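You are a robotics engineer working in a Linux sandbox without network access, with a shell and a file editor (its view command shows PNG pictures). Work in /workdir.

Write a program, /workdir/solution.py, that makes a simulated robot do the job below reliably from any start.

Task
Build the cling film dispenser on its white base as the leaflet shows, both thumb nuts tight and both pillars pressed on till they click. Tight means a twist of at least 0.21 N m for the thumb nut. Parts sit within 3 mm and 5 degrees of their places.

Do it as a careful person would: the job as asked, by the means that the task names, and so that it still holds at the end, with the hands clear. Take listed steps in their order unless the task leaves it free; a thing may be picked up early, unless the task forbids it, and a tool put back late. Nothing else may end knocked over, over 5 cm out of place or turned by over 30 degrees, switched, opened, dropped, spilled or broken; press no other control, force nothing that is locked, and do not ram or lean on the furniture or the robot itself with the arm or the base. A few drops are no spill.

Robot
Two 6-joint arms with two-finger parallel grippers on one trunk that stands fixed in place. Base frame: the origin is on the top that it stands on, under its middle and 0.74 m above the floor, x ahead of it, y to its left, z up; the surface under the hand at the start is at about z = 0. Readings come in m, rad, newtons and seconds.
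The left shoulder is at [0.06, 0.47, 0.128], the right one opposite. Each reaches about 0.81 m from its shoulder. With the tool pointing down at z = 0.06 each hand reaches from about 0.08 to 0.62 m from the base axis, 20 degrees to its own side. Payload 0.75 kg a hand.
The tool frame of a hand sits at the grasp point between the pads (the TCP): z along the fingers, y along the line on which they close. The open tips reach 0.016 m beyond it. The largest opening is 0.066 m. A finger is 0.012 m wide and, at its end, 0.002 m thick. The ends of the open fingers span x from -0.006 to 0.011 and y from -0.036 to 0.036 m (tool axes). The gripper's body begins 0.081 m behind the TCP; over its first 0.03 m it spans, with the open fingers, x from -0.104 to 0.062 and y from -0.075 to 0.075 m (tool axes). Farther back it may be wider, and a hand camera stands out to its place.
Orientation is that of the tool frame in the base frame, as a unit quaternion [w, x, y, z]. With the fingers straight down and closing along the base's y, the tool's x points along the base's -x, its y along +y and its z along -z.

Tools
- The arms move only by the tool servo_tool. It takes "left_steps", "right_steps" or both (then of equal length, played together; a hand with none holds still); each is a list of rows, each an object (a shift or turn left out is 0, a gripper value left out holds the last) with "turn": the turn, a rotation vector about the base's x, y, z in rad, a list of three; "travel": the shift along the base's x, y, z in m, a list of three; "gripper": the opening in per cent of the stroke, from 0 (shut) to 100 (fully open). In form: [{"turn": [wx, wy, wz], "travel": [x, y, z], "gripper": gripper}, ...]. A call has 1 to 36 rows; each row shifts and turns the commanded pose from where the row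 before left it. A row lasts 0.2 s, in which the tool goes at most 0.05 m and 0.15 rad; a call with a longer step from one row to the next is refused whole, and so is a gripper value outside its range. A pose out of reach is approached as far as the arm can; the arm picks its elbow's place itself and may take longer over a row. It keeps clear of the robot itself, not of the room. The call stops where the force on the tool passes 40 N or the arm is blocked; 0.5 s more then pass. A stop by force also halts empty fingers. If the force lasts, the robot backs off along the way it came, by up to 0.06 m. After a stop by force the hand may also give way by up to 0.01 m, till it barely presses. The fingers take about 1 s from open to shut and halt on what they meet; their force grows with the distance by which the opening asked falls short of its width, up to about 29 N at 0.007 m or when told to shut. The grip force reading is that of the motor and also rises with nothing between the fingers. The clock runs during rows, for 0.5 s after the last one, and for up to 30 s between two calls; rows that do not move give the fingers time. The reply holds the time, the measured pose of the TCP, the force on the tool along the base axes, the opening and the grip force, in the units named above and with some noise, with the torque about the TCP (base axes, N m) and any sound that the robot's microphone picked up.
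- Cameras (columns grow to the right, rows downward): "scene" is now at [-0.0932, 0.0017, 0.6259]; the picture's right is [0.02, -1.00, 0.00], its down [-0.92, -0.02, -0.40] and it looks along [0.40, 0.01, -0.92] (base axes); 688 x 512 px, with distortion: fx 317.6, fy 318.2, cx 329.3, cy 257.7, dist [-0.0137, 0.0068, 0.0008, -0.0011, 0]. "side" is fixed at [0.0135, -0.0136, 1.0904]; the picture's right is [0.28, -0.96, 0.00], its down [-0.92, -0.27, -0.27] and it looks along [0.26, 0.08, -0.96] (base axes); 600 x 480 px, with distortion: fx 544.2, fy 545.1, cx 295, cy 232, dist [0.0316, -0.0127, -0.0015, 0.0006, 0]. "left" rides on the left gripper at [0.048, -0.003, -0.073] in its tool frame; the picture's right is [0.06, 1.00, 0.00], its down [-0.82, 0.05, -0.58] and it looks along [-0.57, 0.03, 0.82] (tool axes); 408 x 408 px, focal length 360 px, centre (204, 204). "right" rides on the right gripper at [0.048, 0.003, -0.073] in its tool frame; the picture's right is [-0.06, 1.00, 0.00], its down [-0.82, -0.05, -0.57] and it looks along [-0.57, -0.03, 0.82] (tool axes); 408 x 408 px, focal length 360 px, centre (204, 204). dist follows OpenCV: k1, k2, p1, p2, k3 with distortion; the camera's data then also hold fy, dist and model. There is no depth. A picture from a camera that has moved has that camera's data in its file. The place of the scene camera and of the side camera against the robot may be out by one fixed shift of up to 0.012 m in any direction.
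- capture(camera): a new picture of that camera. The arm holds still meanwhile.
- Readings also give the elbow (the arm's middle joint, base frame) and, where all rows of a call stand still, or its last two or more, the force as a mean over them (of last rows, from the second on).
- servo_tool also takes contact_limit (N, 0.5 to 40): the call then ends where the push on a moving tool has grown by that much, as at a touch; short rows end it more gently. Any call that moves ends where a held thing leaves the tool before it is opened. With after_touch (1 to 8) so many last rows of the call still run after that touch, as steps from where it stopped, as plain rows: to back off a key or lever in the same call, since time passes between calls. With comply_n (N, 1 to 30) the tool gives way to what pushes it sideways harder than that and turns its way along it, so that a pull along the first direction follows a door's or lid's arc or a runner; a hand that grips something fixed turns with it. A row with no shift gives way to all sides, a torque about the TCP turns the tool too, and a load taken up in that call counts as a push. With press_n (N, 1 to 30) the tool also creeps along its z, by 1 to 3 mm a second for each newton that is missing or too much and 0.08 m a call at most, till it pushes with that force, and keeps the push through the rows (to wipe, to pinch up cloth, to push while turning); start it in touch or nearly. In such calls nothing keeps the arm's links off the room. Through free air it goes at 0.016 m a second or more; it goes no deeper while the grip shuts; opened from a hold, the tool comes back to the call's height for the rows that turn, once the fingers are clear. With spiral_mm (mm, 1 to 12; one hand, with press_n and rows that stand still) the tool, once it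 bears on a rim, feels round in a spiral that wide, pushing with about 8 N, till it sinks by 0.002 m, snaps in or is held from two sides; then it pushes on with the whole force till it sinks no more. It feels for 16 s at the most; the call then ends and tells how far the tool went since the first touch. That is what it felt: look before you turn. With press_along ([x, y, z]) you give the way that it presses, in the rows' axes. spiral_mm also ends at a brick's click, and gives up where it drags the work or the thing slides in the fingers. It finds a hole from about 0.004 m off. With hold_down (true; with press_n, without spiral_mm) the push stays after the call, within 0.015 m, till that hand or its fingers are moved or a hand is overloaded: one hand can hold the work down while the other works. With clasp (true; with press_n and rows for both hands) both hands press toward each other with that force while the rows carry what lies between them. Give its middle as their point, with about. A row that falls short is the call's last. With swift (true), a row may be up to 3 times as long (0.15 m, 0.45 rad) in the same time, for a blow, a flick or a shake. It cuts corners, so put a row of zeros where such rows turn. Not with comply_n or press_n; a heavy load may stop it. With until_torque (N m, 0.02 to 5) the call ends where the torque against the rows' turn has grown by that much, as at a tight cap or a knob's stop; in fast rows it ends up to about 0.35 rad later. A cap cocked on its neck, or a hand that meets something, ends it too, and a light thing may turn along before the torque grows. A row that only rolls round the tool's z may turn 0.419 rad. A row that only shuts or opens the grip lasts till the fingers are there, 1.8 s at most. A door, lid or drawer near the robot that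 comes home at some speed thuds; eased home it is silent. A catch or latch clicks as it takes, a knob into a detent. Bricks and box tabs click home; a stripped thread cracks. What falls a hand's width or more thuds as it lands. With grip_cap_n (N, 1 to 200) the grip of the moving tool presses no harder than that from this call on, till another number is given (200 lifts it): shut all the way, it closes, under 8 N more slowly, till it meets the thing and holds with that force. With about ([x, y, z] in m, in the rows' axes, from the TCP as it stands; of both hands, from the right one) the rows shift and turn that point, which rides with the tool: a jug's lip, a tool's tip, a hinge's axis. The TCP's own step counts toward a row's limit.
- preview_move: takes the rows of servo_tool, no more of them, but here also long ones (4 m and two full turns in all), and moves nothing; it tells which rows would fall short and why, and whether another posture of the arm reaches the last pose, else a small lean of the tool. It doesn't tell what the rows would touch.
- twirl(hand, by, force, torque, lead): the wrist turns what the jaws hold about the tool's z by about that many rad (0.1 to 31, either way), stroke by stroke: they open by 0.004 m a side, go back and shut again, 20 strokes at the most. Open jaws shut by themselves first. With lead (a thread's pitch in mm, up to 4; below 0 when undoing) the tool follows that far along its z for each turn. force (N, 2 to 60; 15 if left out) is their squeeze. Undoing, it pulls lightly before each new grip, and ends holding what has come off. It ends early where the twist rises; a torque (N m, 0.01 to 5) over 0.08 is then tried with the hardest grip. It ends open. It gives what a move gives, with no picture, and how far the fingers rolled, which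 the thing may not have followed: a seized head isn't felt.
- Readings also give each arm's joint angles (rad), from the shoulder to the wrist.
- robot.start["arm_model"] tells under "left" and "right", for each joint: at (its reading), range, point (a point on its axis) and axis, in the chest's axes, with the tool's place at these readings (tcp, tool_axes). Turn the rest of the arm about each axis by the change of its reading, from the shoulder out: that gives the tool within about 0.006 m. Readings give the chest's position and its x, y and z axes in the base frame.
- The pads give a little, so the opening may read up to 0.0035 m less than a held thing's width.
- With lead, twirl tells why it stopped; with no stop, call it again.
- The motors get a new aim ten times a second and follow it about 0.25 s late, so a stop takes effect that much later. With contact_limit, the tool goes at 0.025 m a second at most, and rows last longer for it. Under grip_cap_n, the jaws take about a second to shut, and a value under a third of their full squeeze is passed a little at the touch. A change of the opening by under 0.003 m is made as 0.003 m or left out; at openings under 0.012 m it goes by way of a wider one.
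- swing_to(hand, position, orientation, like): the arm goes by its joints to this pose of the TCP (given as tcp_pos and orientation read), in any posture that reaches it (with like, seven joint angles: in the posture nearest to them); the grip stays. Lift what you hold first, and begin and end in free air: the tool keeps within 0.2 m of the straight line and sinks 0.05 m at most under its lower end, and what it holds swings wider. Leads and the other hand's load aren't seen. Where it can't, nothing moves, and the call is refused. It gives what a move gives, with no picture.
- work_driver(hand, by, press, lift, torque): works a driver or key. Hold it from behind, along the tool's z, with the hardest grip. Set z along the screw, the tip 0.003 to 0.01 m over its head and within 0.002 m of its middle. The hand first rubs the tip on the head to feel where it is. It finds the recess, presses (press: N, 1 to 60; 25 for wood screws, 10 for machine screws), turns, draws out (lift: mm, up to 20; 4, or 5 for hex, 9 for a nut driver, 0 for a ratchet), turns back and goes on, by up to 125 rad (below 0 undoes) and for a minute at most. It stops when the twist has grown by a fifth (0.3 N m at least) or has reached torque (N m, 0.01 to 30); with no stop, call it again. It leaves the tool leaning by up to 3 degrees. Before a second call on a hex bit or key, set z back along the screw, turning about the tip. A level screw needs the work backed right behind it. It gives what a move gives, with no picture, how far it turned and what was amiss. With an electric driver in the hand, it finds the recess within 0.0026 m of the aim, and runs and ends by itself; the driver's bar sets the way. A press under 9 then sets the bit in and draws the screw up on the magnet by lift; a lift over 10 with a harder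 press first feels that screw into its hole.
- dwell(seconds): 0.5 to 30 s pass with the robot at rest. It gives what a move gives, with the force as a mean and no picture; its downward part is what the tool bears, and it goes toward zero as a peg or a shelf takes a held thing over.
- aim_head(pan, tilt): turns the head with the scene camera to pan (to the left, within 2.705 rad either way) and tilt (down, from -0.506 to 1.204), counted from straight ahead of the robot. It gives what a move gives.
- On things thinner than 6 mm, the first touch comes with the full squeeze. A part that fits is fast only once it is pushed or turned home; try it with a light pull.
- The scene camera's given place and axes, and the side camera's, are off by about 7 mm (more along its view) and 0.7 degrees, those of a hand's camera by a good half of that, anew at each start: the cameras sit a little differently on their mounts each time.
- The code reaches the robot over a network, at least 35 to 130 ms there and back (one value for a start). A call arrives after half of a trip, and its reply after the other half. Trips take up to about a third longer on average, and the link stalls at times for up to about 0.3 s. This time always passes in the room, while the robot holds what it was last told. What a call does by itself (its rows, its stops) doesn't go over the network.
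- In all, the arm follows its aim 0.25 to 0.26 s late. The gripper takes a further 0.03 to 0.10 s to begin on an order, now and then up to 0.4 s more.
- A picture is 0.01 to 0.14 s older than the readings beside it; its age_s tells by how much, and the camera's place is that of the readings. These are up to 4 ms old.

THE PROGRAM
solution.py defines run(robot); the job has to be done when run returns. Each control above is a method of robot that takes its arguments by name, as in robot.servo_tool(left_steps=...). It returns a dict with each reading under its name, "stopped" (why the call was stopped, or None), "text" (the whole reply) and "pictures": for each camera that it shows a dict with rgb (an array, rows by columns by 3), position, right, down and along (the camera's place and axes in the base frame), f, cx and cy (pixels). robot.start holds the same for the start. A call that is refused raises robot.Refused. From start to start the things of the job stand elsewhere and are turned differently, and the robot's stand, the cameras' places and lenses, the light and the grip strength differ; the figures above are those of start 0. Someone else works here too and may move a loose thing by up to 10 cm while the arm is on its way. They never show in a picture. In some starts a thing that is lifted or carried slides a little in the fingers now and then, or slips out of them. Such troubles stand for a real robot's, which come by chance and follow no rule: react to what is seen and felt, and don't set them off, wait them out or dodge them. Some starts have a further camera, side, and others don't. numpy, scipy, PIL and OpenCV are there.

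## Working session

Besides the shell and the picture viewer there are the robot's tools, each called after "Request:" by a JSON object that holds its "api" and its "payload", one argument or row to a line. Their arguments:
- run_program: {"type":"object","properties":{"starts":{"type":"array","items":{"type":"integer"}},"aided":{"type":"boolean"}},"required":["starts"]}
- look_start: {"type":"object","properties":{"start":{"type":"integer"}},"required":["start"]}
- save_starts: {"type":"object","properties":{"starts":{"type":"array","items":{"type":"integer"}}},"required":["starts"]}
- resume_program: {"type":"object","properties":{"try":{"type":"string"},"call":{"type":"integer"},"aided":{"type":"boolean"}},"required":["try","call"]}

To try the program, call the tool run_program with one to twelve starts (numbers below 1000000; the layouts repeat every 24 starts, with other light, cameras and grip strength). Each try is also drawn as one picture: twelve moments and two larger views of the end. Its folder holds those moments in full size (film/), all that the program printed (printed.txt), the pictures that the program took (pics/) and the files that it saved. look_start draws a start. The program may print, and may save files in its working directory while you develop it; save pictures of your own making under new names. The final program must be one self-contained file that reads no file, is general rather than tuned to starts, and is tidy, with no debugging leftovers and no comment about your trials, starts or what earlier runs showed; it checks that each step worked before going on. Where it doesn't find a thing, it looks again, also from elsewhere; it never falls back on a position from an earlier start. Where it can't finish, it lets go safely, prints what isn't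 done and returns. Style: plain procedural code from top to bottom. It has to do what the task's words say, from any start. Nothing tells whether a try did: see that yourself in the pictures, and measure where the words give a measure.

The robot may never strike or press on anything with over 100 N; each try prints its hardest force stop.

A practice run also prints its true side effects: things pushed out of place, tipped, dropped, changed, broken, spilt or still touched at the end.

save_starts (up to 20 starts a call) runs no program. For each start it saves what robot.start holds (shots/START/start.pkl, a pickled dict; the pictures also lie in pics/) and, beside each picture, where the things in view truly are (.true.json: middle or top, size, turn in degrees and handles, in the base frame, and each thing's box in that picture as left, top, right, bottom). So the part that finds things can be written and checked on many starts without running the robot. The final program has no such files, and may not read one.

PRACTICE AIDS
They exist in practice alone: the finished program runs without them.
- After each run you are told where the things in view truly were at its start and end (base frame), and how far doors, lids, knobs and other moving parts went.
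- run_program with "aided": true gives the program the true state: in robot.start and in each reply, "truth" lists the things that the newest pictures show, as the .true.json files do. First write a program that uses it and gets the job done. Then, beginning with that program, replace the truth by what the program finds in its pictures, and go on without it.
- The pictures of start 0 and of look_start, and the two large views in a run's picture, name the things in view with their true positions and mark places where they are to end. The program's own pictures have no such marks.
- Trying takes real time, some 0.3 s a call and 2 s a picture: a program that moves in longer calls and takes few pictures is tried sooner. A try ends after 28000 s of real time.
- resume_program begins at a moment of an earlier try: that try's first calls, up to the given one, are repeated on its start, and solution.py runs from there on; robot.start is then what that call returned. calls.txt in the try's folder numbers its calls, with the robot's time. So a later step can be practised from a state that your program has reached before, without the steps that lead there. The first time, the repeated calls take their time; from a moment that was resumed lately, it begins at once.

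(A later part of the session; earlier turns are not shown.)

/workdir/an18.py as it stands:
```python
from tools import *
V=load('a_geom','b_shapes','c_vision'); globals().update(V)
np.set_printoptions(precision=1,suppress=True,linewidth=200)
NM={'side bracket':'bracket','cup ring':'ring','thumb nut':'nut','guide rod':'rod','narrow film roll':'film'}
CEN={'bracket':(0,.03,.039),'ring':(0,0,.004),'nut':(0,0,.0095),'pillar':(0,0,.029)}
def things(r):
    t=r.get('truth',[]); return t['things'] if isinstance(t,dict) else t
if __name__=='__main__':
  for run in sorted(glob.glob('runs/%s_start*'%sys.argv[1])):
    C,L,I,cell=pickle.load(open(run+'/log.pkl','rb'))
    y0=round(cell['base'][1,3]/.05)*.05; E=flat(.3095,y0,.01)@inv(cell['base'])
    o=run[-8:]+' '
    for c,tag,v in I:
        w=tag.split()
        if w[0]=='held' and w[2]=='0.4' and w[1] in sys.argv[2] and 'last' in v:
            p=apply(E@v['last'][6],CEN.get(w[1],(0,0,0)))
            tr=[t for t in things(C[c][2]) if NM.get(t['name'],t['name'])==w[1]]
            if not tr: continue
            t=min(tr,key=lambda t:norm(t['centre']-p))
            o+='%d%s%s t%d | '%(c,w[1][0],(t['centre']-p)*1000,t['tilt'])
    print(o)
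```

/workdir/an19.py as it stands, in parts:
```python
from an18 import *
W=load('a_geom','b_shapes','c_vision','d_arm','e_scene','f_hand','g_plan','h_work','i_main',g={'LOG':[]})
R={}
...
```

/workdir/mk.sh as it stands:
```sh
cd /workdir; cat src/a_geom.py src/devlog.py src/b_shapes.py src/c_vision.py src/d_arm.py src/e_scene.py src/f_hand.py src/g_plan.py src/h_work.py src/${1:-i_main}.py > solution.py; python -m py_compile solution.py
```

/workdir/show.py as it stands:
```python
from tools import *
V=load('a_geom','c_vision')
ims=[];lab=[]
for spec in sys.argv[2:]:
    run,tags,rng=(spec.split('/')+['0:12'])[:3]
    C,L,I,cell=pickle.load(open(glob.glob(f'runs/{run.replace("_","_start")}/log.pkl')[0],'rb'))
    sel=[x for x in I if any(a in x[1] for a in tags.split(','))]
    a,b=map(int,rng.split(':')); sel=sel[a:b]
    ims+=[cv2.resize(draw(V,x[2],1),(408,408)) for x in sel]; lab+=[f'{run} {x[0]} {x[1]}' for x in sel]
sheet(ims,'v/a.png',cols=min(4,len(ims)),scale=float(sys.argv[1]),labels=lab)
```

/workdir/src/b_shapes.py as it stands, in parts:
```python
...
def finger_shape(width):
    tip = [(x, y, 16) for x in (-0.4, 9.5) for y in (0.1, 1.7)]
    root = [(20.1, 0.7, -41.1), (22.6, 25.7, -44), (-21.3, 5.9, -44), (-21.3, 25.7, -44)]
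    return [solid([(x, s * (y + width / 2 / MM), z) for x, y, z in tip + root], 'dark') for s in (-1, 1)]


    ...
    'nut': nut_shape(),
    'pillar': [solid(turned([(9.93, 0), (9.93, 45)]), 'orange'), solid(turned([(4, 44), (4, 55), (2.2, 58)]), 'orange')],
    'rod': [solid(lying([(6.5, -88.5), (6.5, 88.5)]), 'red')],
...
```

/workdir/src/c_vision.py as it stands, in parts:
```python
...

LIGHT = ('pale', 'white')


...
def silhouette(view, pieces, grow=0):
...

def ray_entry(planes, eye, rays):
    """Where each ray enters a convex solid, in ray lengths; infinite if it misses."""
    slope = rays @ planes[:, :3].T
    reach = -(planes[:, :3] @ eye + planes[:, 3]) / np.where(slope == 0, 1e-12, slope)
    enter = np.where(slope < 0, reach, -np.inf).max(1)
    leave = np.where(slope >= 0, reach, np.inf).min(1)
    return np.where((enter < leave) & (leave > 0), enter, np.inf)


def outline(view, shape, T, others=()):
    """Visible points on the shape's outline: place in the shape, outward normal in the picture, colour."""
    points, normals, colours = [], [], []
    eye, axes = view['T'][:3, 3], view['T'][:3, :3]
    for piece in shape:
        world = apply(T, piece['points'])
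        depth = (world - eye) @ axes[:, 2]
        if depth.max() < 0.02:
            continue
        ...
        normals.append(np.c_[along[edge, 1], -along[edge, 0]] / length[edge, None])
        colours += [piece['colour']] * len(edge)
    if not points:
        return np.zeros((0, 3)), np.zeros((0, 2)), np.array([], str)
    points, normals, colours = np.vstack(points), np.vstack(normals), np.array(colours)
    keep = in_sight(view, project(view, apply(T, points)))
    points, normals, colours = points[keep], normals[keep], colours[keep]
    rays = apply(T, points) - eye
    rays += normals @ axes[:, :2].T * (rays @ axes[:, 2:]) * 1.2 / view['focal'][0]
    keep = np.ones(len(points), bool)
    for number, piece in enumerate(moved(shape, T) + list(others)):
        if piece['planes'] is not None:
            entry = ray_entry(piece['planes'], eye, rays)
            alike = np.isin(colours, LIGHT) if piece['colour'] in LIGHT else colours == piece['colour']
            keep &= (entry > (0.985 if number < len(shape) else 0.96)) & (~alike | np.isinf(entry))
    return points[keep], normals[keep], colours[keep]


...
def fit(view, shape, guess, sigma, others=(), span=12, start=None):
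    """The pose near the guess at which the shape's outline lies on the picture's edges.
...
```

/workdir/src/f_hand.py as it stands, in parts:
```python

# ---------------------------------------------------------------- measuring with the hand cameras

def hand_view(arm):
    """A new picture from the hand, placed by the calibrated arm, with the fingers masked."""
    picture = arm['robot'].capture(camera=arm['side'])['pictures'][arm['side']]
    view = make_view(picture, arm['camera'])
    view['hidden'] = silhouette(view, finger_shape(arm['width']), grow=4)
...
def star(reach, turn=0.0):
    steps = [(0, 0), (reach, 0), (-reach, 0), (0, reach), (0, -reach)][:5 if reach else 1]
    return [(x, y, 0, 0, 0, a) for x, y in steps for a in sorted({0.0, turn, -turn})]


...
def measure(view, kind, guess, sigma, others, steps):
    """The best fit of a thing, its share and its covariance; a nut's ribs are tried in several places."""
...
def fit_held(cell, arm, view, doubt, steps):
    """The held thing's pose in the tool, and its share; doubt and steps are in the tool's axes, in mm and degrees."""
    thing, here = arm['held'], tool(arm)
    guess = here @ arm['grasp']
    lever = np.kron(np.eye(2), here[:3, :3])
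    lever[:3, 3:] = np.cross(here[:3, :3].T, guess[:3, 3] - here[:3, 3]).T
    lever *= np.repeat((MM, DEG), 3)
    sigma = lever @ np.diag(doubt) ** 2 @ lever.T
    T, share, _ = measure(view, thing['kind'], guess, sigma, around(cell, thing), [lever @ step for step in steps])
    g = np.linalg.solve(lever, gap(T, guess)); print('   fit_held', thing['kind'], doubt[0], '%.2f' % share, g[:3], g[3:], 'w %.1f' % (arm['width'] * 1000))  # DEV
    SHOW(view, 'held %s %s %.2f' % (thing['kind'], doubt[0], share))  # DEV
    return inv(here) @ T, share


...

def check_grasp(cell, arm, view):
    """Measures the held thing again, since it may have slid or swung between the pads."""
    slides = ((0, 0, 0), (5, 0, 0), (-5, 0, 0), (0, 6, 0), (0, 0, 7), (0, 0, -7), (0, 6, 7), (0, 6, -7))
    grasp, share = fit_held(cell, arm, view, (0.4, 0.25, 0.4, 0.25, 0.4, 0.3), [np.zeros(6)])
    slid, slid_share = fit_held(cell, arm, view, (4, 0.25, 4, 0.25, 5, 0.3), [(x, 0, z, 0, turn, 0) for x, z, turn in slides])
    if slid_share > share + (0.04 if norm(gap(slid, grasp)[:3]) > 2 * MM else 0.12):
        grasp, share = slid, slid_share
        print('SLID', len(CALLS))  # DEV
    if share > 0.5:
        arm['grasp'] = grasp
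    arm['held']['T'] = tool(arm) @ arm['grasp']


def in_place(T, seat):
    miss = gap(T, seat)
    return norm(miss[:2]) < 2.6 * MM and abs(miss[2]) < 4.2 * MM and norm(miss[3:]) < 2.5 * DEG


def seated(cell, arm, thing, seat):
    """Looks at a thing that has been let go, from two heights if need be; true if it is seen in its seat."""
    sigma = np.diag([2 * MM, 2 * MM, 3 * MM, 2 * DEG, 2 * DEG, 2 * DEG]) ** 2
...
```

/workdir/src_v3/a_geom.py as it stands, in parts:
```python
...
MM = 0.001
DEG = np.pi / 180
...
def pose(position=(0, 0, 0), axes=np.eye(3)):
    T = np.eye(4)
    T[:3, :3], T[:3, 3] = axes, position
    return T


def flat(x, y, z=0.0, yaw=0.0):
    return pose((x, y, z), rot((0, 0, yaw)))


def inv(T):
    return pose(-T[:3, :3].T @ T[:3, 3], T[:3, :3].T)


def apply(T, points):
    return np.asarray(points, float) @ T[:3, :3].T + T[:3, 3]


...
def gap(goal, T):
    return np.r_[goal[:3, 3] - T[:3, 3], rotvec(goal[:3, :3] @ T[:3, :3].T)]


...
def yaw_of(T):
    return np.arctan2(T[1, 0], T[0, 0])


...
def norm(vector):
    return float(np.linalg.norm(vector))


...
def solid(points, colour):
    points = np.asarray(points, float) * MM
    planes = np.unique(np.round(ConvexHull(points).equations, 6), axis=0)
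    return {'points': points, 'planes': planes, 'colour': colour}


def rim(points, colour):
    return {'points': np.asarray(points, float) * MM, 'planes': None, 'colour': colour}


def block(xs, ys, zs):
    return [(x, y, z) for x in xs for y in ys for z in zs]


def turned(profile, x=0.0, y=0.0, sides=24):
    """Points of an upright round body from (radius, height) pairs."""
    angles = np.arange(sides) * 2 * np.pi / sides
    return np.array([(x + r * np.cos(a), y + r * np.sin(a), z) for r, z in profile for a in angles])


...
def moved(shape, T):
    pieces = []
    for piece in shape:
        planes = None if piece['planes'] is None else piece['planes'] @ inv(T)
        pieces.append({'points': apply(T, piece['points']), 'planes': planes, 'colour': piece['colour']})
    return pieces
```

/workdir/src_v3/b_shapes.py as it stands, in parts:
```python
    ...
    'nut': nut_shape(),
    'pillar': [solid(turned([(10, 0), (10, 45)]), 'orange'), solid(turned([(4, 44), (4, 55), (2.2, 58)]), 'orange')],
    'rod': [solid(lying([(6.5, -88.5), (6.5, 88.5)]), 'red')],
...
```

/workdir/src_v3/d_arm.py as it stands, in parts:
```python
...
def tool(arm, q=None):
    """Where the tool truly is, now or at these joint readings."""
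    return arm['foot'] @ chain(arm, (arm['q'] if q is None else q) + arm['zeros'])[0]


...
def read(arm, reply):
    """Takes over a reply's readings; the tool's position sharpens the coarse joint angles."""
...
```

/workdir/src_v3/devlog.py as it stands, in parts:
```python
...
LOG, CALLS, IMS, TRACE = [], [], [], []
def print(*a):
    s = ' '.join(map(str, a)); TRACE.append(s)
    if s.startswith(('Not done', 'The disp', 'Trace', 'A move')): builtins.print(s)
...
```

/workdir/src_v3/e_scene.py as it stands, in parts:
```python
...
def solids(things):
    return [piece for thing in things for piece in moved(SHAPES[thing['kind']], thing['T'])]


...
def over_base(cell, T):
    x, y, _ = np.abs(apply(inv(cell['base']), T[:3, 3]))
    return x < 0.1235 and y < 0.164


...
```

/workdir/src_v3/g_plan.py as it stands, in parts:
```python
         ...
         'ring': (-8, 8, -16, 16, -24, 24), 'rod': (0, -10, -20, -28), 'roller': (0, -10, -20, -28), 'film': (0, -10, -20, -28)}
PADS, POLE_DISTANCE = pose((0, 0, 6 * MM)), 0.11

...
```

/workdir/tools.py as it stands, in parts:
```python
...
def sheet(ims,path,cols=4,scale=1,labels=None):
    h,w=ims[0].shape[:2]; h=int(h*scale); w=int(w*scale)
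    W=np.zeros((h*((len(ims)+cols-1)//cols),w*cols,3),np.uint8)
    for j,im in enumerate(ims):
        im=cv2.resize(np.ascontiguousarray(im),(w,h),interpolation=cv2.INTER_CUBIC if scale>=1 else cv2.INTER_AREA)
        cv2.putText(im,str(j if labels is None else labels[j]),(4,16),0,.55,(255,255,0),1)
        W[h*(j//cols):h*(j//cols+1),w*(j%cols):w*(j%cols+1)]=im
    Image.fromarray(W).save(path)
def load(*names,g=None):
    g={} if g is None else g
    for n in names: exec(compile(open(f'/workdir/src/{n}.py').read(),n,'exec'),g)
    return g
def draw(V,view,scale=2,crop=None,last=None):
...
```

```bash
cd /workdir && python - <<'E'
def sub(f,a,b):
    s=open('src/'+f+'.py').read(); assert s.count(a)==1,(f,a,s.count(a)); open('src/'+f+'.py','w').write(s.replace(a,b))
sub('b_shapes',"turned([(9.93, 0), (9.93, 45)])","turned([(10, 0), (10, 45)])")
s=open('src/f_hand.py').read()
a=s.index('def check_grasp'); b=s.index('def in_place')
s=s[:a]+'''def check_grasp(cell, arm, view):
    """Measures the held thing again, since it may have slid or swung between the pads; false if it can't be made out."""
    slides = ((0, 0, 0), (5, 0, 0), (-5, 0, 0), (0, 6, 0), (0, 0, 7), (0, 0, -7), (0, 6, 7), (0, 6, -7))
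    swings = [(0, z, turn) for z in (-3, 4) for turn in (-36, -25, -14, 14, 25, 36)]
    grasp, share = fit_held(cell, arm, view, (0.4, 0.25, 0.4, 0.25, 0.4, 0.3), [np.zeros(6)])
    for pitch, starts, margin in ((5, slides, 0.04), (20, swings, 0.2)):
        steps = [(x, 0, z, 0, turn, 0) for x, z, turn in starts]
        slid, slid_share = fit_held(cell, arm, view, (pitch * 0.2 + 3, 0.4, pitch * 0.2 + 3, 0.5, pitch, 0.5), steps)
        if slid_share > share + margin + 0.08 * (norm(gap(slid, grasp)[:3]) < 2 * MM):
            grasp, share = slid, slid_share
            print('SLID', len(CALLS))  # DEV
        if share > 0.6:
            break
    if share > 0.45:
        arm['grasp'] = grasp
    arm['held']['T'] = tool(arm) @ arm['grasp']
    return share > 0.45


'''+s[b:]
open('src/f_hand.py','w').write(s)
sub('f_hand',"guess[:3, 3] - here[:3, 3]).T","guess[:3, 3] - (here @ PADS)[:3, 3]).T")
sub('f_hand',"""# ---------------------------------------------------------------- measuring with the hand cameras

""","""# ---------------------------------------------------------------- measuring with the hand cameras

PADS = pose((0, 0, 6 * MM))


""")
sub('g_plan',"PADS, POLE_DISTANCE = pose((0, 0, 6 * MM)), 0.11","POLE_DISTANCE = 0.11")
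E
cat > an26.py <<'E'
from tools import *
import os
V=load('a_geom','devlog','b_shapes','c_vision','d_arm','e_scene','f_hand','g_plan'); globals().update({k:v for k,v in V.items() if k!='print'})
np.set_printoptions(precision=1,suppress=True,linewidth=200)
for run in sorted(glob.glob('runs/%s*'%sys.argv[1])):
    C,L,I,cell=pickle.load(open(run+'/log.pkl','rb'))
    cell['things']=[t for t in cell['things'] if t['kind']=='base']
    for c,tag,v in I:
        w=tag.split()
        if w[0]!='held' or w[1] not in sys.argv[2] or w[2] not in('0.7','0.4') or 'last' not in v: continue
        side=C[c][1]['camera']; arm=cell['arms'][side]
        arm['width']=[C[k][2][side+'_width'] for k in range(c) if side+'_width' in C[k][2]][-1]
        v=dict(v,rgb=v['rgb'].astype(np.float32))
        v['hidden']=silhouette(dict(v,T=arm['camera']),finger_shape(arm['width']),grow=4)
        here=v['T']@inv(arm['camera']); V['tool']=lambda a,q=None: here
        if w[2]=='0.7':
            arm['grasp']=inv(here)@v['last'][6]; arm['held']={'kind':w[1]}
            V['hand_view']=lambda a:v
            V['note_grasp'](cell,arm); print(run[-7:],c,'NEW',w[1],w[3],V['TRACE'][-1].split()[3]); continue
        n=len(V['TRACE']); g=arm['grasp']; ok=V['check_grasp'](cell,arm,v)
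        d=gap(arm['grasp'],g)
        print('     ',c,ok,'old',w[3],[t.split()[3] for t in V['TRACE'][n:] if 'fit_held' in t],d[:3]*1000,d[3:]/DEG)
E
time python an26.py 014_start10 nut,bracket; time python an26.py 014_start1[45] pillar,bracket,ring
```

```text
start10 44 NEW bracket 0.95 0.92
      47 True old 0.96 ['0.93', '0.93'] [-0.1 -0.1  0.1] [0.1 0.1 0. ]
      55 True old 0.94 ['0.93', '0.93'] [ 0.1 -0.3  0.1] [ 0.3  0.  -0. ]
start10 68 NEW bracket 0.64 0.69
      71 True old 0.52 ['0.51', '0.94'] [0.8 0.2 6. ] [-0.1  0.9 -0.2]
      79 True old 0.95 ['0.95', '0.97'] [-0.1  0.2  0.1] [-0.1 -0.  -0. ]
start10 93 NEW bracket 0.98 0.96
      96 True old 0.53 ['0.47', '0.92'] [ 1.7 -0.1  8.5] [-0.1  0.5  0.1]
      98 True old 0.97 ['0.92', '0.93'] [-0.1  0.   0.1] [-0. -0.  0.]
      106 True old 1.00 ['0.94', '0.92'] [-0.1  0.   0.5] [-0.1 -0.1 -0.1]
      119 True old 0.95 ['0.88', '0.94'] [-0.3 -0.3 -0.9] [ 0.4 -0.   0.1]
start10 133 NEW nut 0.92 0.94
      136 True old 0.94 ['0.95', '0.92'] [-0.2 -0.   0.2] [ 0.  -0.1  0. ]
      143 True old 0.26 ['0.27', '0.30', '0.58'] [ 9.7 -0.1 -9.5] [ 0.1 29.4 -0.1]
start10 185 NEW nut 0.83 0.85
      189 True old 0.78 ['0.80', '0.82'] [-0.3  0.1  0.3] [-0.  -0.1  0. ]
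      203 True old 0.31 ['0.31', '0.66'] [ 1.3 -1.  -6.3] [-0.  -9.8 -0.2]
      209 True old 0.30 ['0.70', '0.73'] [ 0.  -0.1 -0.1] [-0. -0. -0.]
      218 True old 0.29 ['0.70', '0.72'] [-0.1 -0.  -0.1] [ 0. -0. -0.]
      225 True old 0.27 ['0.71', '0.76'] [-0.   0.  -0.1] [ 0. -0. -0.]
      233 True old 0.31 ['0.67', '0.71'] [-0.1  0.1 -0.2] [ 0. -0. -0.]
      235 True old 0.66 ['0.70', '0.79'] [ 0.  -0.1  0. ] [-0.  -0.1 -0. ]
start14 50 NEW bracket 0.92 0.92
      53 True old 0.94 ['0.93', '0.94'] [-0.  -0.1  0. ] [-0.   0.1 -0.2]
      66 True old 0.92 ['0.91', '0.91'] [ 0.1 -0.1 -0. ] [ 0.1  0.1 -0.1]
start14 79 NEW bracket 0.92 0.93
      82 True old 0.93 ['0.91', '0.91'] [-0.1 -0.   0.1] [ 0. -0. -0.]
      92 True old 0.91 ['0.88', '0.93'] [-0.5  0.  -0.5] [-0.1 -0.1 -0.1]
start14 106 NEW bracket 0.95 0.95
      109 True old 0.94 ['0.94', '0.94'] [-0.2  0.1  0.1] [-0.1 -0.1 -0.1]
      118 True old 0.94 ['0.96', '0.95'] [-0.  -0.7 -0.2] [0.6 0.2 0. ]
start14 474 NEW pillar 0.95 0.89
      477 True old 0.81 ['0.84', '0.84'] [-0. -0. -0.] [ 0.1  0.  -0.1]
      489 True old 0.89 ['0.91', '0.89'] [ 0.1 -0.  -0. ] [-0.   0.1  0. ]
start14 513 NEW pillar 0.46 0.51
      516 True old 0.39 ['0.40', '0.80'] [-1.  -0.3 -1. ] [ 0.2 -1.9  0. ]
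      518 True old 0.56 ['0.80', '0.93'] [-0.3 -0.3  0.5] [0.3 0.2 0. ]
      529 True old 0.74 ['0.93', '0.93'] [-0.1 -0.3  0.1] [-0.1 -0.1 -0. ]
start14 548 NEW pillar 0.88 0.86
      551 True old 0.81 ['0.81', '0.85'] [-0.  -0.1  0.1] [-0.  -0.1 -0. ]
      558 True old 0.81 ['0.80', '0.80'] [ 0.1 -0.  -0. ] [-0.   0.2 -0. ]
start14 581 NEW ring 0.83 0.84
      584 True old 0.75 ['0.75', '0.77'] [ 0. -0. -0.] [-0. -0. -0.]
      599 True old 0.77 ['0.75', '0.73'] [-0.  -0.1  0. ] [-0.   0.1 -0. ]
start15 43 NEW bracket 0.95 0.90
      46 True old 0.96 ['0.95', '0.94'] [-0.1 -0.1  0.1] [0.1 0.1 0. ]
      56 True old 0.98 ['0.94', '0.95'] [-0.  -0.3  0.1] [ 0.3  0.  -0.1]
start15 69 NEW bracket 0.90 0.72
      72 True old 0.63 ['0.83', '0.81'] [-0.3  0.3  0.2] [-0.1 -0.2  0. ]
      80 True old 0.42 ['0.44', '0.72'] [  1.9  -2.  -10.1] [ 0.6  1.1 -1.3]
      82 True old 0.78 ['0.69', '0.69'] [-0.1 -0.   0.1] [ 0.  -0.1 -0. ]
      88 True old 0.85 ['0.72', '0.73'] [ 0.6 -0.  -0.2] [ 0.   0.4 -0.1]
      93 True old 0.62 ['0.63', '0.85'] [-0.1  1.   4.1] [-0.5  0.7  0.6]
      95 True old 0.97 ['0.88', '0.87'] [-0.   0.2  0.7] [-0.1  0.   0.1]
      106 True old 0.90 ['0.86', '0.85'] [0.2 0.4 1. ] [-0.2  0.   0.3]
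start15 120 NEW bracket 0.97 0.94
      123 True old 0.56 ['0.57', '0.70'] [-1.3 -2.3  5.6] [ 1.1 -0.7 -0.3]
      132 True old 0.64 ['0.62', '0.80'] [ 1.1  0.1 -0.9] [ 0.   0.1 -0.1]
start15 535 NEW pillar 0.89 0.64
      539 True old 0.97 ['0.93', '0.95'] [-0.   0.  -0.1] [ 0.  0. -0.]
      545 True old 0.94 ['0.89', '0.88'] [ 0.1 -0.   0. ] [ 0.   0.1 -0. ]
start15 571 NEW pillar 0.46 0.55
      574 True old 0.15 ['0.59', '0.73'] [-0.6 -0.3 -1.2] [ 0.2 -2.1  0. ]
      582 True old 0.18 ['0.90', '0.85'] [ 0.  -0.2 -0.1] [-0.   0.2  0. ]
start15 602 NEW pillar 0.87 0.83
      605 True old 0.86 ['0.83', '0.83'] [ 0.  -0.1  0.1] [-0.   0.1  0. ]
      610 True old 0.82 ['0.77', '0.83'] [ 0. -0.  0.] [-0.   0.1  0. ]
start15 635 NEW ring 0.76 0.78
      639 True old 0.82 ['0.80', '0.79'] [-0.1 -0.1  0. ] [-0. -0. -0.]
      651 True old 0.78 ['0.70', '0.71'] [-0.  -0.1 -0.1] [ 0.  -0.1  0.1]
real	0m15.217s
user	0m15.324s
sys	0m0.088s

real	0m10.941s
user	0m10.913s
sys	0m0.220s
```

```bash
cd /workdir && awk '/carry/{n++} n>=2&&n<=3' runs/014_start15/trace.txt | cut -c1-140 | grep -v "base " | head -70; python an18.py 014 bracket | grep start15; python show.py 1 "014_15/held bracket 0.7,held bracket 4/3:11"
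```

```text
carry left bracket cost 1.3  lean 10.0 q [ 1.13  0.67  1.05 -0.21  1.36  1.14] [ 0.9   0.32  1.64 -0.21  1.09  0.95] 63
  locate bracket 0.95 [ 1.48  1.45 -2.54] [ 0.43 -0.16  0.03] sd [0.26 0.13 0.47]
  gripped bracket w 5.6 [ 0.29  0.29 -0.23] [ 0.14 -0.02 -0.01]
   fit_held bracket 0.7 0.90 [ 0.08  0.33 -0.2 ] [-0.02  0.12 -0.02] w 5.6
   fit_held bracket 0.4 0.63 [-0.04  0.12  0.17] [-0.16 -0.14  0.05] w 5.6
   fit_held bracket 4 0.92 [0.37 0.3  1.23] [-0.34 -0.58  0.28] w 5.6
SLID 73
   lower 16.2 [-0.85 -0.8  16.24] [ 0.17 -0.05 -0.82]
   lower 7.2 [-0.42 -2.92 14.29] [-0.58 -0.5  -0.35]
   fit_held bracket 0.4 0.42 [ 0.14 -0.56 -0.03] [ 0.94  0.11 -0.89] w 5.6
   fit_held bracket 4 0.81 [  2.47  -0.81 -10.07] [ 0.77 -0.14 -0.5 ] w 5.6
SLID 81
   fit_held bracket 0.4 0.78 [-0.13 -0.07  0.07] [-0.01 -0.01 -0.16] w 5.6
   fit_held bracket 4 0.82 [-1.08 -0.2   0.39] [-0.19  0.73 -0.44] w 5.6
   lower 16.2 [ 0.33 -3.91 21.96] [-0.43 -0.65 -0.26]
   fit_held bracket 0.4 0.85 [ 0.01 -0.17 -0.02] [-0.16  0.45 -0.26] w 5.3
   fit_held bracket 4 0.84 [-1.2  -0.05  0.09] [-0.1   1.54 -0.48] w 5.3
   lower 16.2 [-0.13 -2.61 22.77] [-0.3  -0.51 -0.36]
   fit_held bracket 0.4 0.62 [0.29 0.33 1.24] [-0.17 -0.    0.37] w 5.3
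   fit_held bracket 4 0.91 [-2.47  0.47  4.56] [-0.44  1.91  0.17] w 5.3
SLID 94
   fit_held bracket 0.4 0.97 [-0.04  0.05  0.71] [-0.09 -0.03  0.11] w 5.3
   fit_held bracket 4 0.97 [-0.4   0.07  1.02] [-0.14  0.18  0.07] w 5.3
   lower 16.2 [-0.7   1.29 15.51] [0.26 0.04 0.05]
   lower 7.2 [-0.53  0.8   6.2 ] [ 0.29  0.1  -0.01]
   lower -1.8 [-0.5   0.82 -0.71] [0.12 0.06 0.16]
   lower -3.0 [-0.4   0.8  -0.56] [ 0.13 -0.04  0.09]
   fit_held bracket 0.4 0.90 [0.15 0.1  1.11] [-0.16  0.09  0.22] w 5.3
   fit_held bracket 4 0.92 [-0.14  0.11  1.69] [-0.27  0.26  0.19] w 5.3
  at bottom [-0.37  0.19 -1.67] [ 0.33  0.05 -0.1 ]
  seated bracket 0.97 [ 0.19 -0.43 -0.88] [-0.05  0.99  0.08] sd [0.28 0.12 0.59 1.81 8.35 1.58]
Done: left side bracket
survey rin(245,-388,124;0.1) bra(447,-346,148;0.1) pil(147,-198,0;0.3) pil(157,-142,0;0.3) nut(242,-153,0;0.1) nut(267,-238,-1;0.2) rod(440,
carry right bracket cost 0.3  lean 0.0 q [0.29 0.22 1.81 0.06 1.08 0.86] [0.94 0.62 1.12 0.05 1.37 0.95] 114
  locate bracket 0.97 [-0.45  1.85 -1.37] [-0.18  0.29  0.37] sd [0.14 0.12 0.34]
  gripped bracket w 5.6 [-0.69 -0.09  0.28] [0.04 0.04 0.2 ]
   fit_held bracket 0.7 0.97 [ 0.08 -0.02  0.05] [0.11 0.15 0.11] w 5.6
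   fit_held bracket 0.4 0.56 [-0.1  -0.04  0.1 ] [-0.08 -0.08  0.04] w 5.6
   fit_held bracket 4 0.54 [-0.11 -0.01  0.2 ] [-0.04 -0.13  0.03] w 5.6
   lower 16.2 [-0.64 -0.21 14.05] [-0.33  0.17  0.09]
   lower 7.2 [-0.49 -0.07  7.03] [-0.1  0.   0.2]
   lower -1.8 [-0.09  0.2  -0.98] [-0.07 -0.03 -0.16]
   lower -3.0 [ 0.1   0.06 -0.94] [ 0.14 -0.14 -0.09]
   fit_held bracket 0.4 0.64 [ 0.27 -0.05 -0.05] [0.16 0.33 0.02] w 5.6
   fit_held bracket 4 0.61 [ 0.69 -0.05 -0.26] [ 0.11  0.23 -0.05] w 5.6
  at bottom [-0.42 -0.02 -0.89] [-0.03  0.19 -0.11]
  seated bracket 0.96 [ 0.37 -0.97 -2.9 ] [-0.39  0.29 -0.18] sd [0.32 0.19 0.6  2.85 6.46 2.95]
Done: right side bracket
survey rin(245,-387,124;0.1) pil(147,-198,0;0.3) pil(157,-142,0;0.3) nut(242,-153,0;0.2) nut(267,-238,-1;0.2) rod(440,415,100;0.1) rod(271,3
_start15 46b[ 0.7 -0.1  0.1] t0 | 56b[0.8 0.4 0.5] t0 | 72b[-1.   0.   3.4] t1 | 80b[-0.6  1.7  6.3] t1 | 82b[ 2.9  1.4 -3.8] t2 | 88b[ 2.3  0.9 -3.5] t2 | 93b[ 3.2  0.7 -3.8] t2 | 95b[ 0.1 -0.6  1.1] t0 | 106b[0.3 0.  1.5] t0 | 123b[-0.2  0.3  1.4] t0 | 132b[0.3 0.  0.9] t0 | 
```

View /workdir/v/a.png

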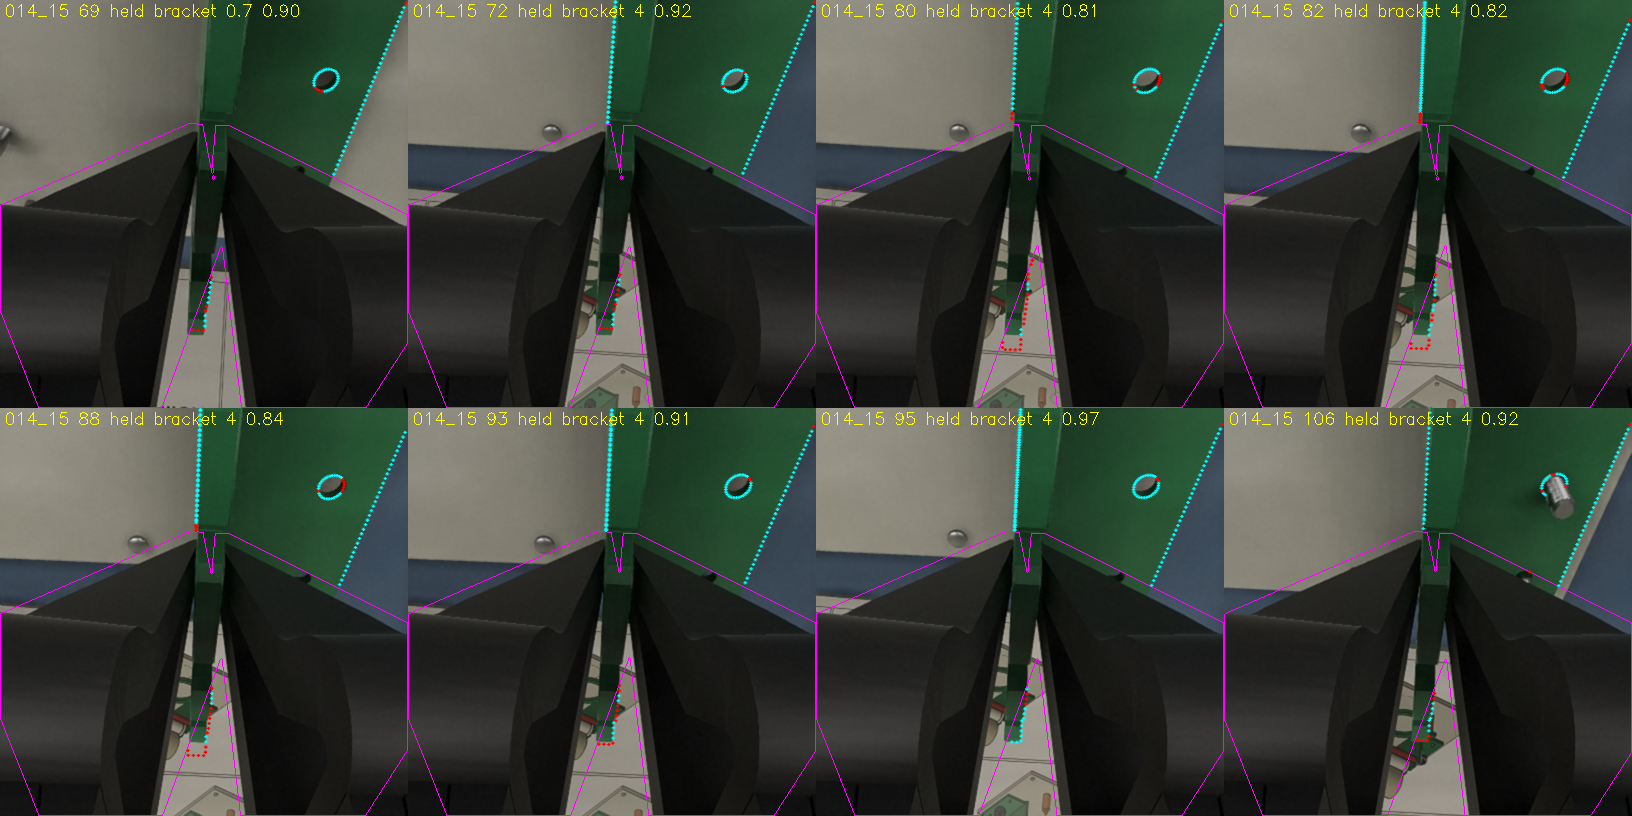

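```bash
cd /workdir && python - <<'E'
s=open('an26.py').read()
s+='''
if len(sys.argv)>3:
    sel=[int(x) for x in sys.argv[3].split(',')]
    S=[x for x in V['IMS']]
    print([(i,x[1]) for i,x in enumerate(S)])
    sheet([draw(V,S[i][2],2)[:720,216:816] for i in sel],'v/a.png',cols=3,labels=[S[i][1] for i in sel])
'''
open('an26.py','w').write(s)
E
python an26.py 014_start15 bracket 5,6,8,21,22,23 | tail -1
```

```text
[(0, 'held bracket 0.7 0.90'), (1, 'held bracket 0.4 0.95'), (2, 'held bracket 4.0 0.94'), (3, 'held bracket 0.4 0.94'), (4, 'held bracket 4.0 0.95'), (5, 'held bracket 0.7 0.72'), (6, 'held bracket 0.4 0.83'), (7, 'held bracket 4.0 0.81'), (8, 'held bracket 0.4 0.44'), (9, 'held bracket 4.0 0.72'), (10, 'held bracket 0.4 0.69'), (11, 'held bracket 4.0 0.69'), (12, 'held bracket 0.4 0.72'), (13, 'held bracket 4.0 0.73'), (14, 'held bracket 0.4 0.63'), (15, 'held bracket 4.0 0.85'), (16, 'held bracket 0.4 0.88'), (17, 'held bracket 4.0 0.87'), (18, 'held bracket 0.4 0.86'), (19, 'held bracket 4.0 0.85'), (20, 'held bracket 0.7 0.94'), (21, 'held bracket 0.4 0.57'), (22, 'held bracket 4.0 0.70'), (23, 'held bracket 0.4 0.62'), (24, 'held bracket 4.0 0.80')]
```

View /workdir/v/a.png

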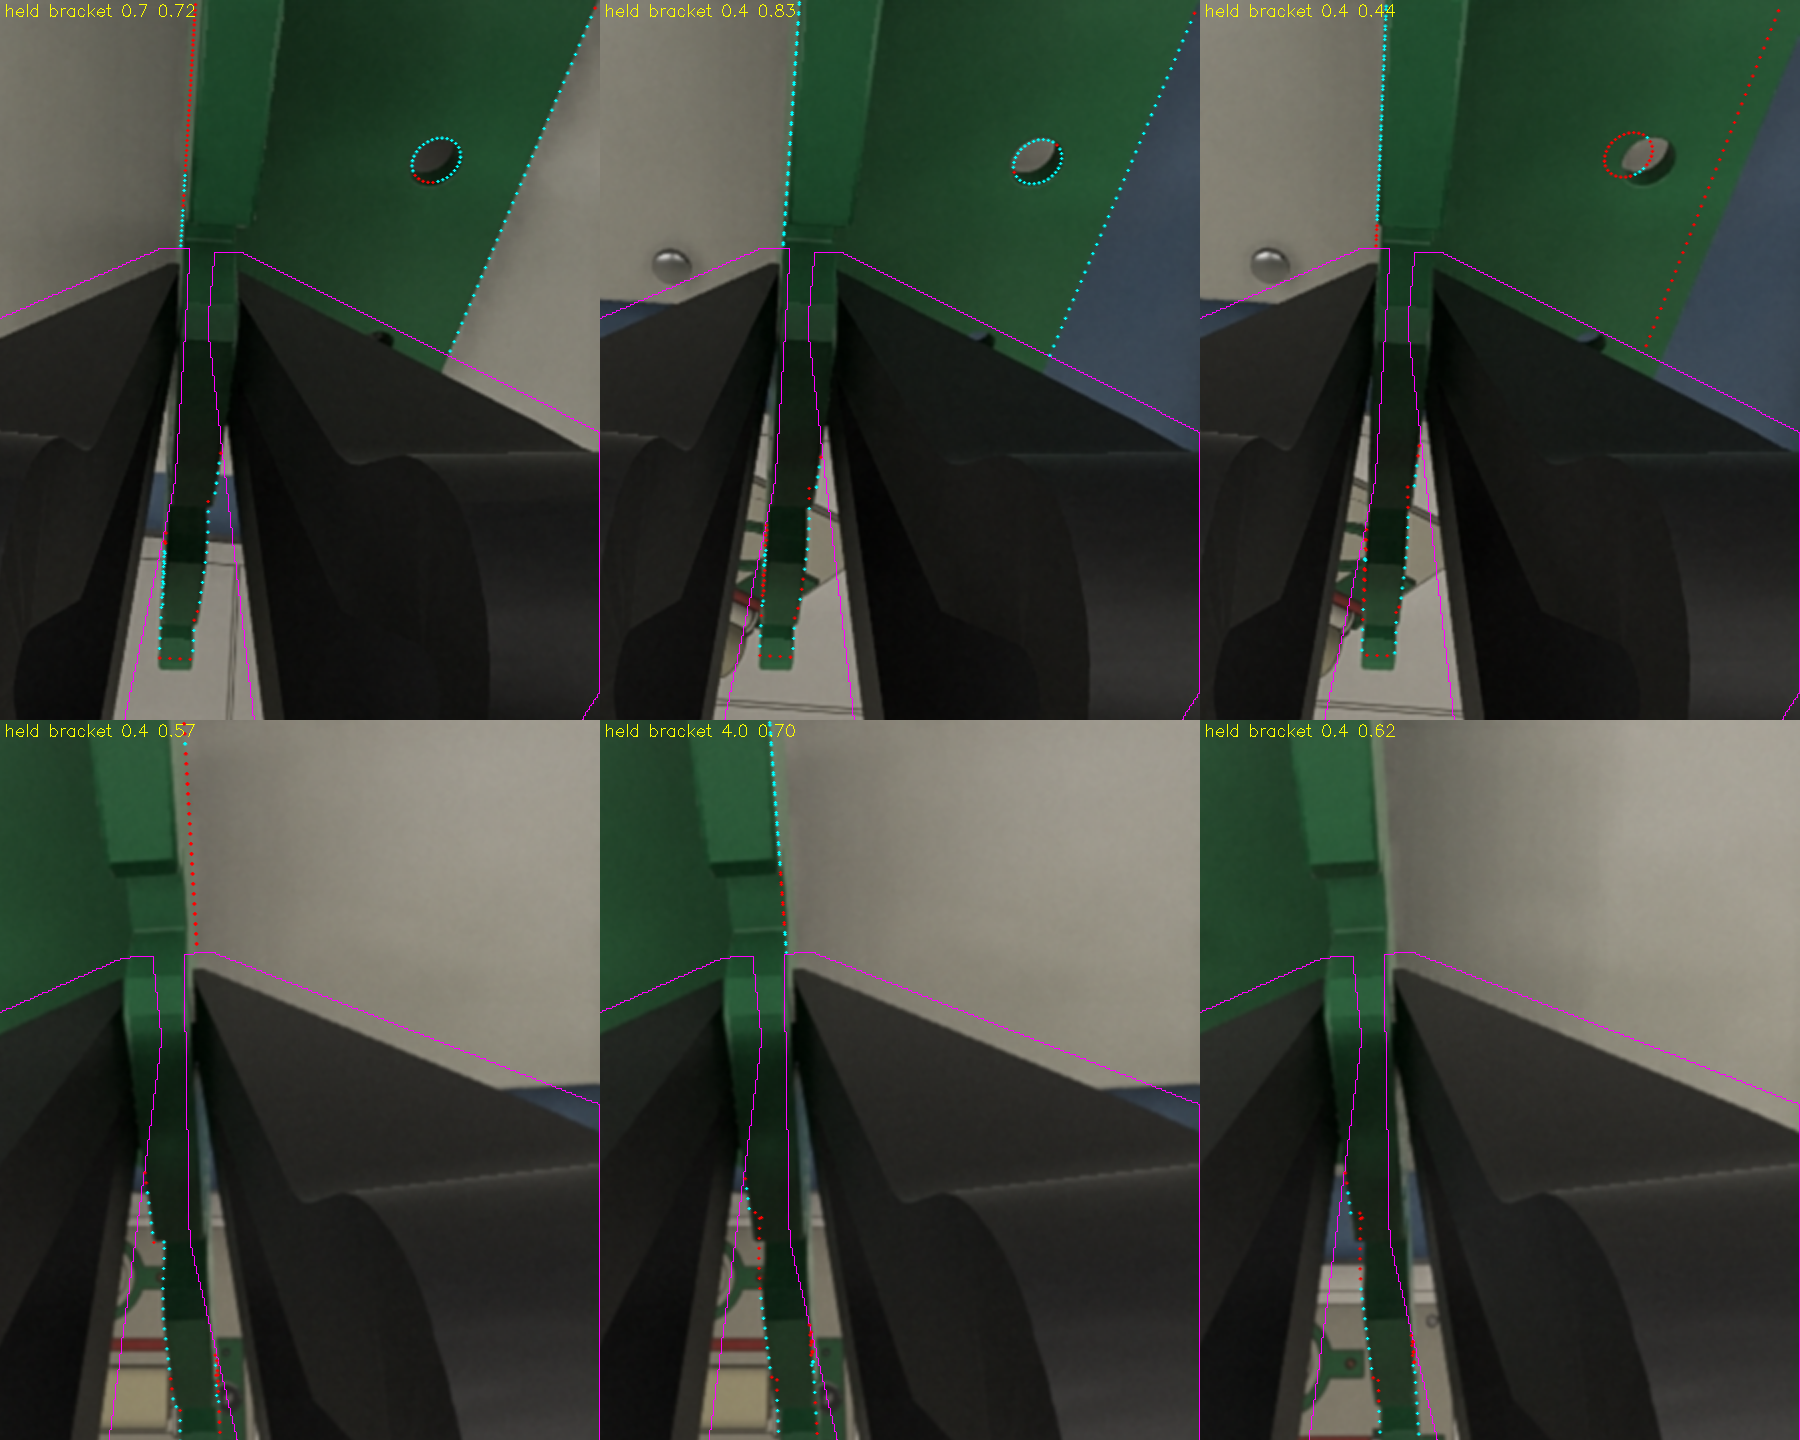

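```bash
cd /workdir && python - <<'E'
def sub(f,a,b):
    s=open('src/'+f+'.py').read(); assert s.count(a)==1,(f,a,s.count(a)); open('src/'+f+'.py','w').write(s.replace(a,b))
s=open('src/c_vision.py').read()
a=s.index('def ray_entry'); b=s.index('def outline')
s=s[:a]+'''def ray_entry(planes, eye, rays):
    """Where each ray enters a convex solid, in ray lengths (infinite if it misses), and how steeply."""
    slope = rays @ planes[:, :3].T
    reach = -(planes[:, :3] @ eye + planes[:, 3]) / np.where(slope == 0, 1e-12, slope)
    face = np.arange(len(rays)), np.where(slope < 0, reach, -np.inf).argmax(1)
    leave = np.where(slope >= 0, reach, np.inf).min(1)
    return np.where((reach[face] < leave) & (leave > 0), reach[face], np.inf), -slope[face] / np.linalg.norm(rays, axis=1)


'''+s[b:]
open('src/c_vision.py','w').write(s)
sub('c_vision','''    rays += normals @ axes[:, :2].T * (rays @ axes[:, 2:]) * 1.2 / view['focal'][0]
    keep = np.ones(len(points), bool)
    for number, piece in enumerate(moved(shape, T) + list(others)):
        if piece['planes'] is not None:
            entry = ray_entry(piece['planes'], eye, rays)
            alike = np.isin(colours, LIGHT) if piece['colour'] in LIGHT else colours == piece['colour']
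            keep &= (entry > (0.985 if number < len(shape) else 0.96)) & (~alike | np.isinf(entry))
''','''    outward = normals @ axes[:, :2].T * (rays @ axes[:, 2:]) * 1.2 / view['focal'][0]
    keep = np.ones(len(points), bool)
    for number, piece in enumerate(moved(shape, T) + list(others)):
        if piece['planes'] is not None:
            entry = ray_entry(piece['planes'], eye, rays + outward)[0]
            alike = np.isin(colours, LIGHT) if piece['colour'] in LIGHT else colours == piece['colour']
            keep &= (entry > (0.985 if number < len(shape) else 0.96)) & (~alike | np.isinf(entry))
            if number < len(shape) and piece['colour'] == 'green':
                # A glossy face that is seen edge-on mirrors the background, so its far edge can't be trusted.
                entry, steepness = ray_entry(piece['planes'], eye, rays - outward)
                keep &= np.isinf(entry) | (steepness > GRAZING)
''')
sub('c_vision',"LIGHT = ('pale', 'white')\n","LIGHT, GRAZING = ('pale', 'white'), 0.12\n")
E
cat > an27.py <<'E'
# refit locate/seated views from the true position as the guess; prints truth - estimate
from tools import *
V=load('a_geom','devlog','b_shapes','c_vision','d_arm','e_scene','f_hand','g_plan'); globals().update({k:v for k,v in V.items() if k!='print'})
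from an18 import NM,CEN,things
np.set_printoptions(precision=2,suppress=True,linewidth=200)
kind=sys.argv[2]; D=[]
for run in sorted(glob.glob('runs/%s*'%sys.argv[1])):
    C,L,I,cell=pickle.load(open(run+'/log.pkl','rb'))
    y0=round(cell['base'][1,3]/.05)*.05; E=flat(.3095,y0,.01)@inv(cell['base'])
    for c,tag,v in I:
        w=tag.split()
        if w[0] not in('locate','seated') or w[1]!=kind or 'last' not in v or float(w[2])<.55: continue
        T=v['last'][6]; p=apply(E@T,CEN.get(kind,(0,0,0)))
        tr=[t for t in things(C[c][2]) if NM.get(t['name'],t['name'])==kind]
        if not tr: continue
        t=min(tr,key=lambda t:norm(t['centre']-p))
        if norm(t['centre']-p)>.008: continue
        G=flat(0,0,0,yaw_of(T)); G[:3,3]=apply(inv(E),t['centre'])-G[:3,:3]@CEN.get(kind,(0,0,0))
        D.append((w[0]+('B' if over_base(cell,T) else 'T'),dict(v,rgb=v['rgb'].astype(np.float32)),G,solids([t for t in cell['things'] if t['kind']=='base'])))
def ev():
    R={}
    for k,v,G,o in D:
        T,share,_=measure(v,kind,G,np.diag([.003,.003,.003,.007,.007,.05])**2,o,star(0))
        d=gap(T,G); R.setdefault(k,[]).append(np.r_[d[:3]*1000,share])
    for k,r in R.items(): r=np.array(r); print('  ',k,len(r),'mean',r.mean(0),'sd',r.std(0),'min share %.2f'%r[:,3].min())
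if __name__=='__main__':
  for g in eval(sys.argv[3]):
    V['GRAZING']=g; print(g); ev()
E
python an27.py 014 bracket "(-1,0.08,0.15,0.25,0.35)"; python an27.py 014 ring "(-1,0.12,0.25)"
```

```text
-1
   locateT 24 mean [-0.22  0.33 -1.54  0.96] sd [0.43 0.45 0.41 0.06] min share 0.69
   locateB 11 mean [ 0.58  0.44 -2.55  0.95] sd [0.77 0.62 1.75 0.09] min share 0.67
   seatedB 25 mean [ 0.65 -0.22 -2.2   0.94] sd [1.04 0.63 2.08 0.03] min share 0.87
0.08
   locateT 24 mean [-0.21  0.32 -1.56  0.96] sd [0.43 0.44 0.43 0.05] min share 0.72
   locateB 11 mean [ 0.24  0.17 -1.71  0.99] sd [0.36 0.35 0.74 0.01] min share 0.97
   seatedB 25 mean [ 0.33 -0.04 -1.53  0.95] sd [0.73 0.45 1.02 0.03] min share 0.89
0.15
   locateT 24 mean [-0.21  0.32 -1.56  0.96] sd [0.43 0.44 0.43 0.05] min share 0.72
   locateB 11 mean [ 0.24  0.17 -1.71  0.99] sd [0.36 0.35 0.74 0.01] min share 0.97
   seatedB 25 mean [ 0.33 -0.04 -1.53  0.95] sd [0.73 0.45 1.02 0.03] min share 0.89
0.25
   locateT 24 mean [-0.21  0.32 -1.55  0.96] sd [0.43 0.44 0.43 0.05] min share 0.73
   locateB 11 mean [ 0.24  0.17 -1.7   0.99] sd [0.37 0.35 0.74 0.01] min share 0.97
   seatedB 25 mean [ 0.33 -0.04 -1.53  0.95] sd [0.73 0.45 1.03 0.02] min share 0.89
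0.35
   locateT 24 mean [-0.21  0.33 -1.56  0.96] sd [0.43 0.45 0.44 0.05] min share 0.76
   locateB 11 mean [ 0.24  0.17 -1.71  0.99] sd [0.37 0.35 0.74 0.01] min share 0.97
   seatedB 25 mean [ 0.32 -0.04 -1.51  0.95] sd [0.74 0.45 1.05 0.03] min share 0.88
-1
   locateT 12 mean [-0.05  0.69 -0.9   0.91] sd [0.44 0.54 0.45 0.03] min share 0.81
   seatedB 10 mean [ 0.43  0.34 -0.59  0.95] sd [0.4  0.29 0.11 0.01] min share 0.92
0.12
   locateT 12 mean [-0.05  0.69 -0.89  0.91] sd [0.44 0.54 0.45 0.04] min share 0.81
   seatedB 10 mean [ 0.43  0.33 -0.58  0.95] sd [0.4  0.29 0.12 0.01] min share 0.92
0.25
   locateT 12 mean [-0.05  0.68 -0.86  0.93] sd [0.43 0.52 0.42 0.03] min share 0.85
   seatedB 10 mean [ 0.43  0.25 -0.52  0.95] sd [0.4  0.3  0.13 0.01] min share 0.92
```

```bash
cd /workdir && cat > an28.py <<'E'
import sys; sys.argv=['x','014','bracket']
from an27 import *
P0=dict(fy=63,ft=6,hy=45,wi=-3,wo=3,H=78,hx=45,fl=60,wl=66,r1=3.5,r0=4.55,sw=4.8)
def br(p):
    shape = [solid(block((-p['fl'], p['fl']), (p['wi'], p['fy']), (0, p['ft'])), 'green'), solid(block((-p['wl'], p['wl']), (p['wi'], p['wo']), (0, 63)), 'green')]
    w=p['sw']; cuts = [-p['wl'], -53.1-w, -53.1+w, -21.1-w, -21.1+w, 21.1-w, 21.1+w, 53.1-w, 53.1+w, p['wl']]
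    for a, b in zip(cuts[::2], cuts[1::2]):
        top = block((a + 2, b - 2), (p['wi'], p['wo']), (p['H'],))
        shape.append(solid(block((a, b), (p['wi'], p['wo']), (58, p['H']-3.5)) + top, 'green'))
    return shape + [rim(turned([(r, p['ft'])], x, p['hy']), 'bore') for x, r in ((-p['hx'], p['r1']), (0, p['r0']), (p['hx'], p['r1']))]
V['GRAZING']=.12
sig=np.array([.001,.001,.0003,.003,.003,.03])
def sc(p):
    S=br(p); out=[]
    for k,v,G,o in D:
        T,share,_=fit(v,S,G,sig,o,4)
        pts,n,col,e,clear,miss,_=v['last']
        out.append(np.mean(clear*np.exp(-miss**2/(2*.6**2))))
    return np.mean(out)
p=dict(P0); b=sc(p); print(b)
for it in range(2):
  for j in P0:
    for s in (-1,1):
        n=0
        while True:
            q=dict(p); q[j]+=s*(.1 if j in('wi','wo','r1','r0') else .2); r=sc(q)
            if r>b+2e-4: p,b=q,r; n+=1
            else: break
        if n: print(j,'%.2f %.4f'%(p[j],b),flush=True); break
print(p)
V['SHAPES']['bracket']=br(p); ev()
E
time python an28.py
```

```text
0.7608856635667646
fy 62.80 0.7677
ft 5.20 0.7746
wi -2.80 0.7839
H 76.60 0.7912
wl 65.60 0.7949
r1 3.60 0.7979
r0 4.75 0.8088
wi -2.90 0.8109
r1 3.70 0.8111
{'fy': 62.8, 'ft': 5.199999999999999, 'hy': 45, 'wi': -2.9, 'wo': 3, 'H': 76.59999999999998, 'hx': 45, 'fl': 60, 'wl': 65.6, 'r1': 3.7, 'r0': 4.749999999999999, 'sw': 4.8}
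   locateT 24 mean [-0.4   0.3  -0.3   0.97] sd [0.37 0.43 0.51 0.05] min share 0.73
   locateB 11 mean [-0.11  0.07 -0.1   0.99] sd [0.39 0.3  0.69 0.01] min share 0.96
   seatedB 25 mean [ 0.08 -0.03 -0.16  0.95] sd [0.64 0.44 0.82 0.02] min share 0.90
real	0m53.204s
user	0m53.003s
sys	0m0.368s
```

```bash
cd /workdir && for k in nut pillar rod roller film; do echo $k; python an27.py 014 $k "(0.12,)" | tail -n +2; done
```

```text
nut
   locateT 28 mean [ 0.06 -0.15  0.78  0.95] sd [0.54 0.5  0.66 0.07] min share 0.74
   seatedB 29 mean [ 0.12 -0.04  0.78  0.92] sd [0.21 0.39 0.47 0.06] min share 0.67
   locateB 5 mean [0.09 0.38 0.13 0.95] sd [0.29 0.36 0.63 0.01] min share 0.94
pillar
   locateT 21 mean [ 0.32  0.24 -0.84  0.97] sd [0.37 0.46 0.36 0.06] min share 0.83
   locateB 4 mean [ 0.12 -0.39 -1.12  0.98] sd [0.24 0.19 0.46 0.03] min share 0.93
   seatedB 20 mean [ 0.44  0.06 -1.21  0.94] sd [0.21 0.38 0.36 0.05] min share 0.77
rod
   locateT 46 mean [ 0.28 -0.48 -2.34  0.98] sd [0.48 0.5  0.47 0.02] min share 0.95
   seatedB 20 mean [ 0.04 -0.29 -1.82  1.  ] sd [0.43 0.6  0.47 0.  ] min share 0.99
roller
   locateT 40 mean [ 0.16 -0.05  0.58  0.99] sd [0.57 0.63 0.57 0.01] min share 0.98
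   seatedB 20 mean [-0.14  0.06  0.03  1.  ] sd [0.16 0.27 0.3  0.  ] min share 1.00
film
   locateT 20 mean [ 0.12 -0.04 -1.64  0.99] sd [0.34 0.61 0.28 0.01] min share 0.96
   seatedB 10 mean [ 0.31  0.89 -0.57  1.  ] sd [0.33 0.29 0.22 0.01] min share 0.99
```

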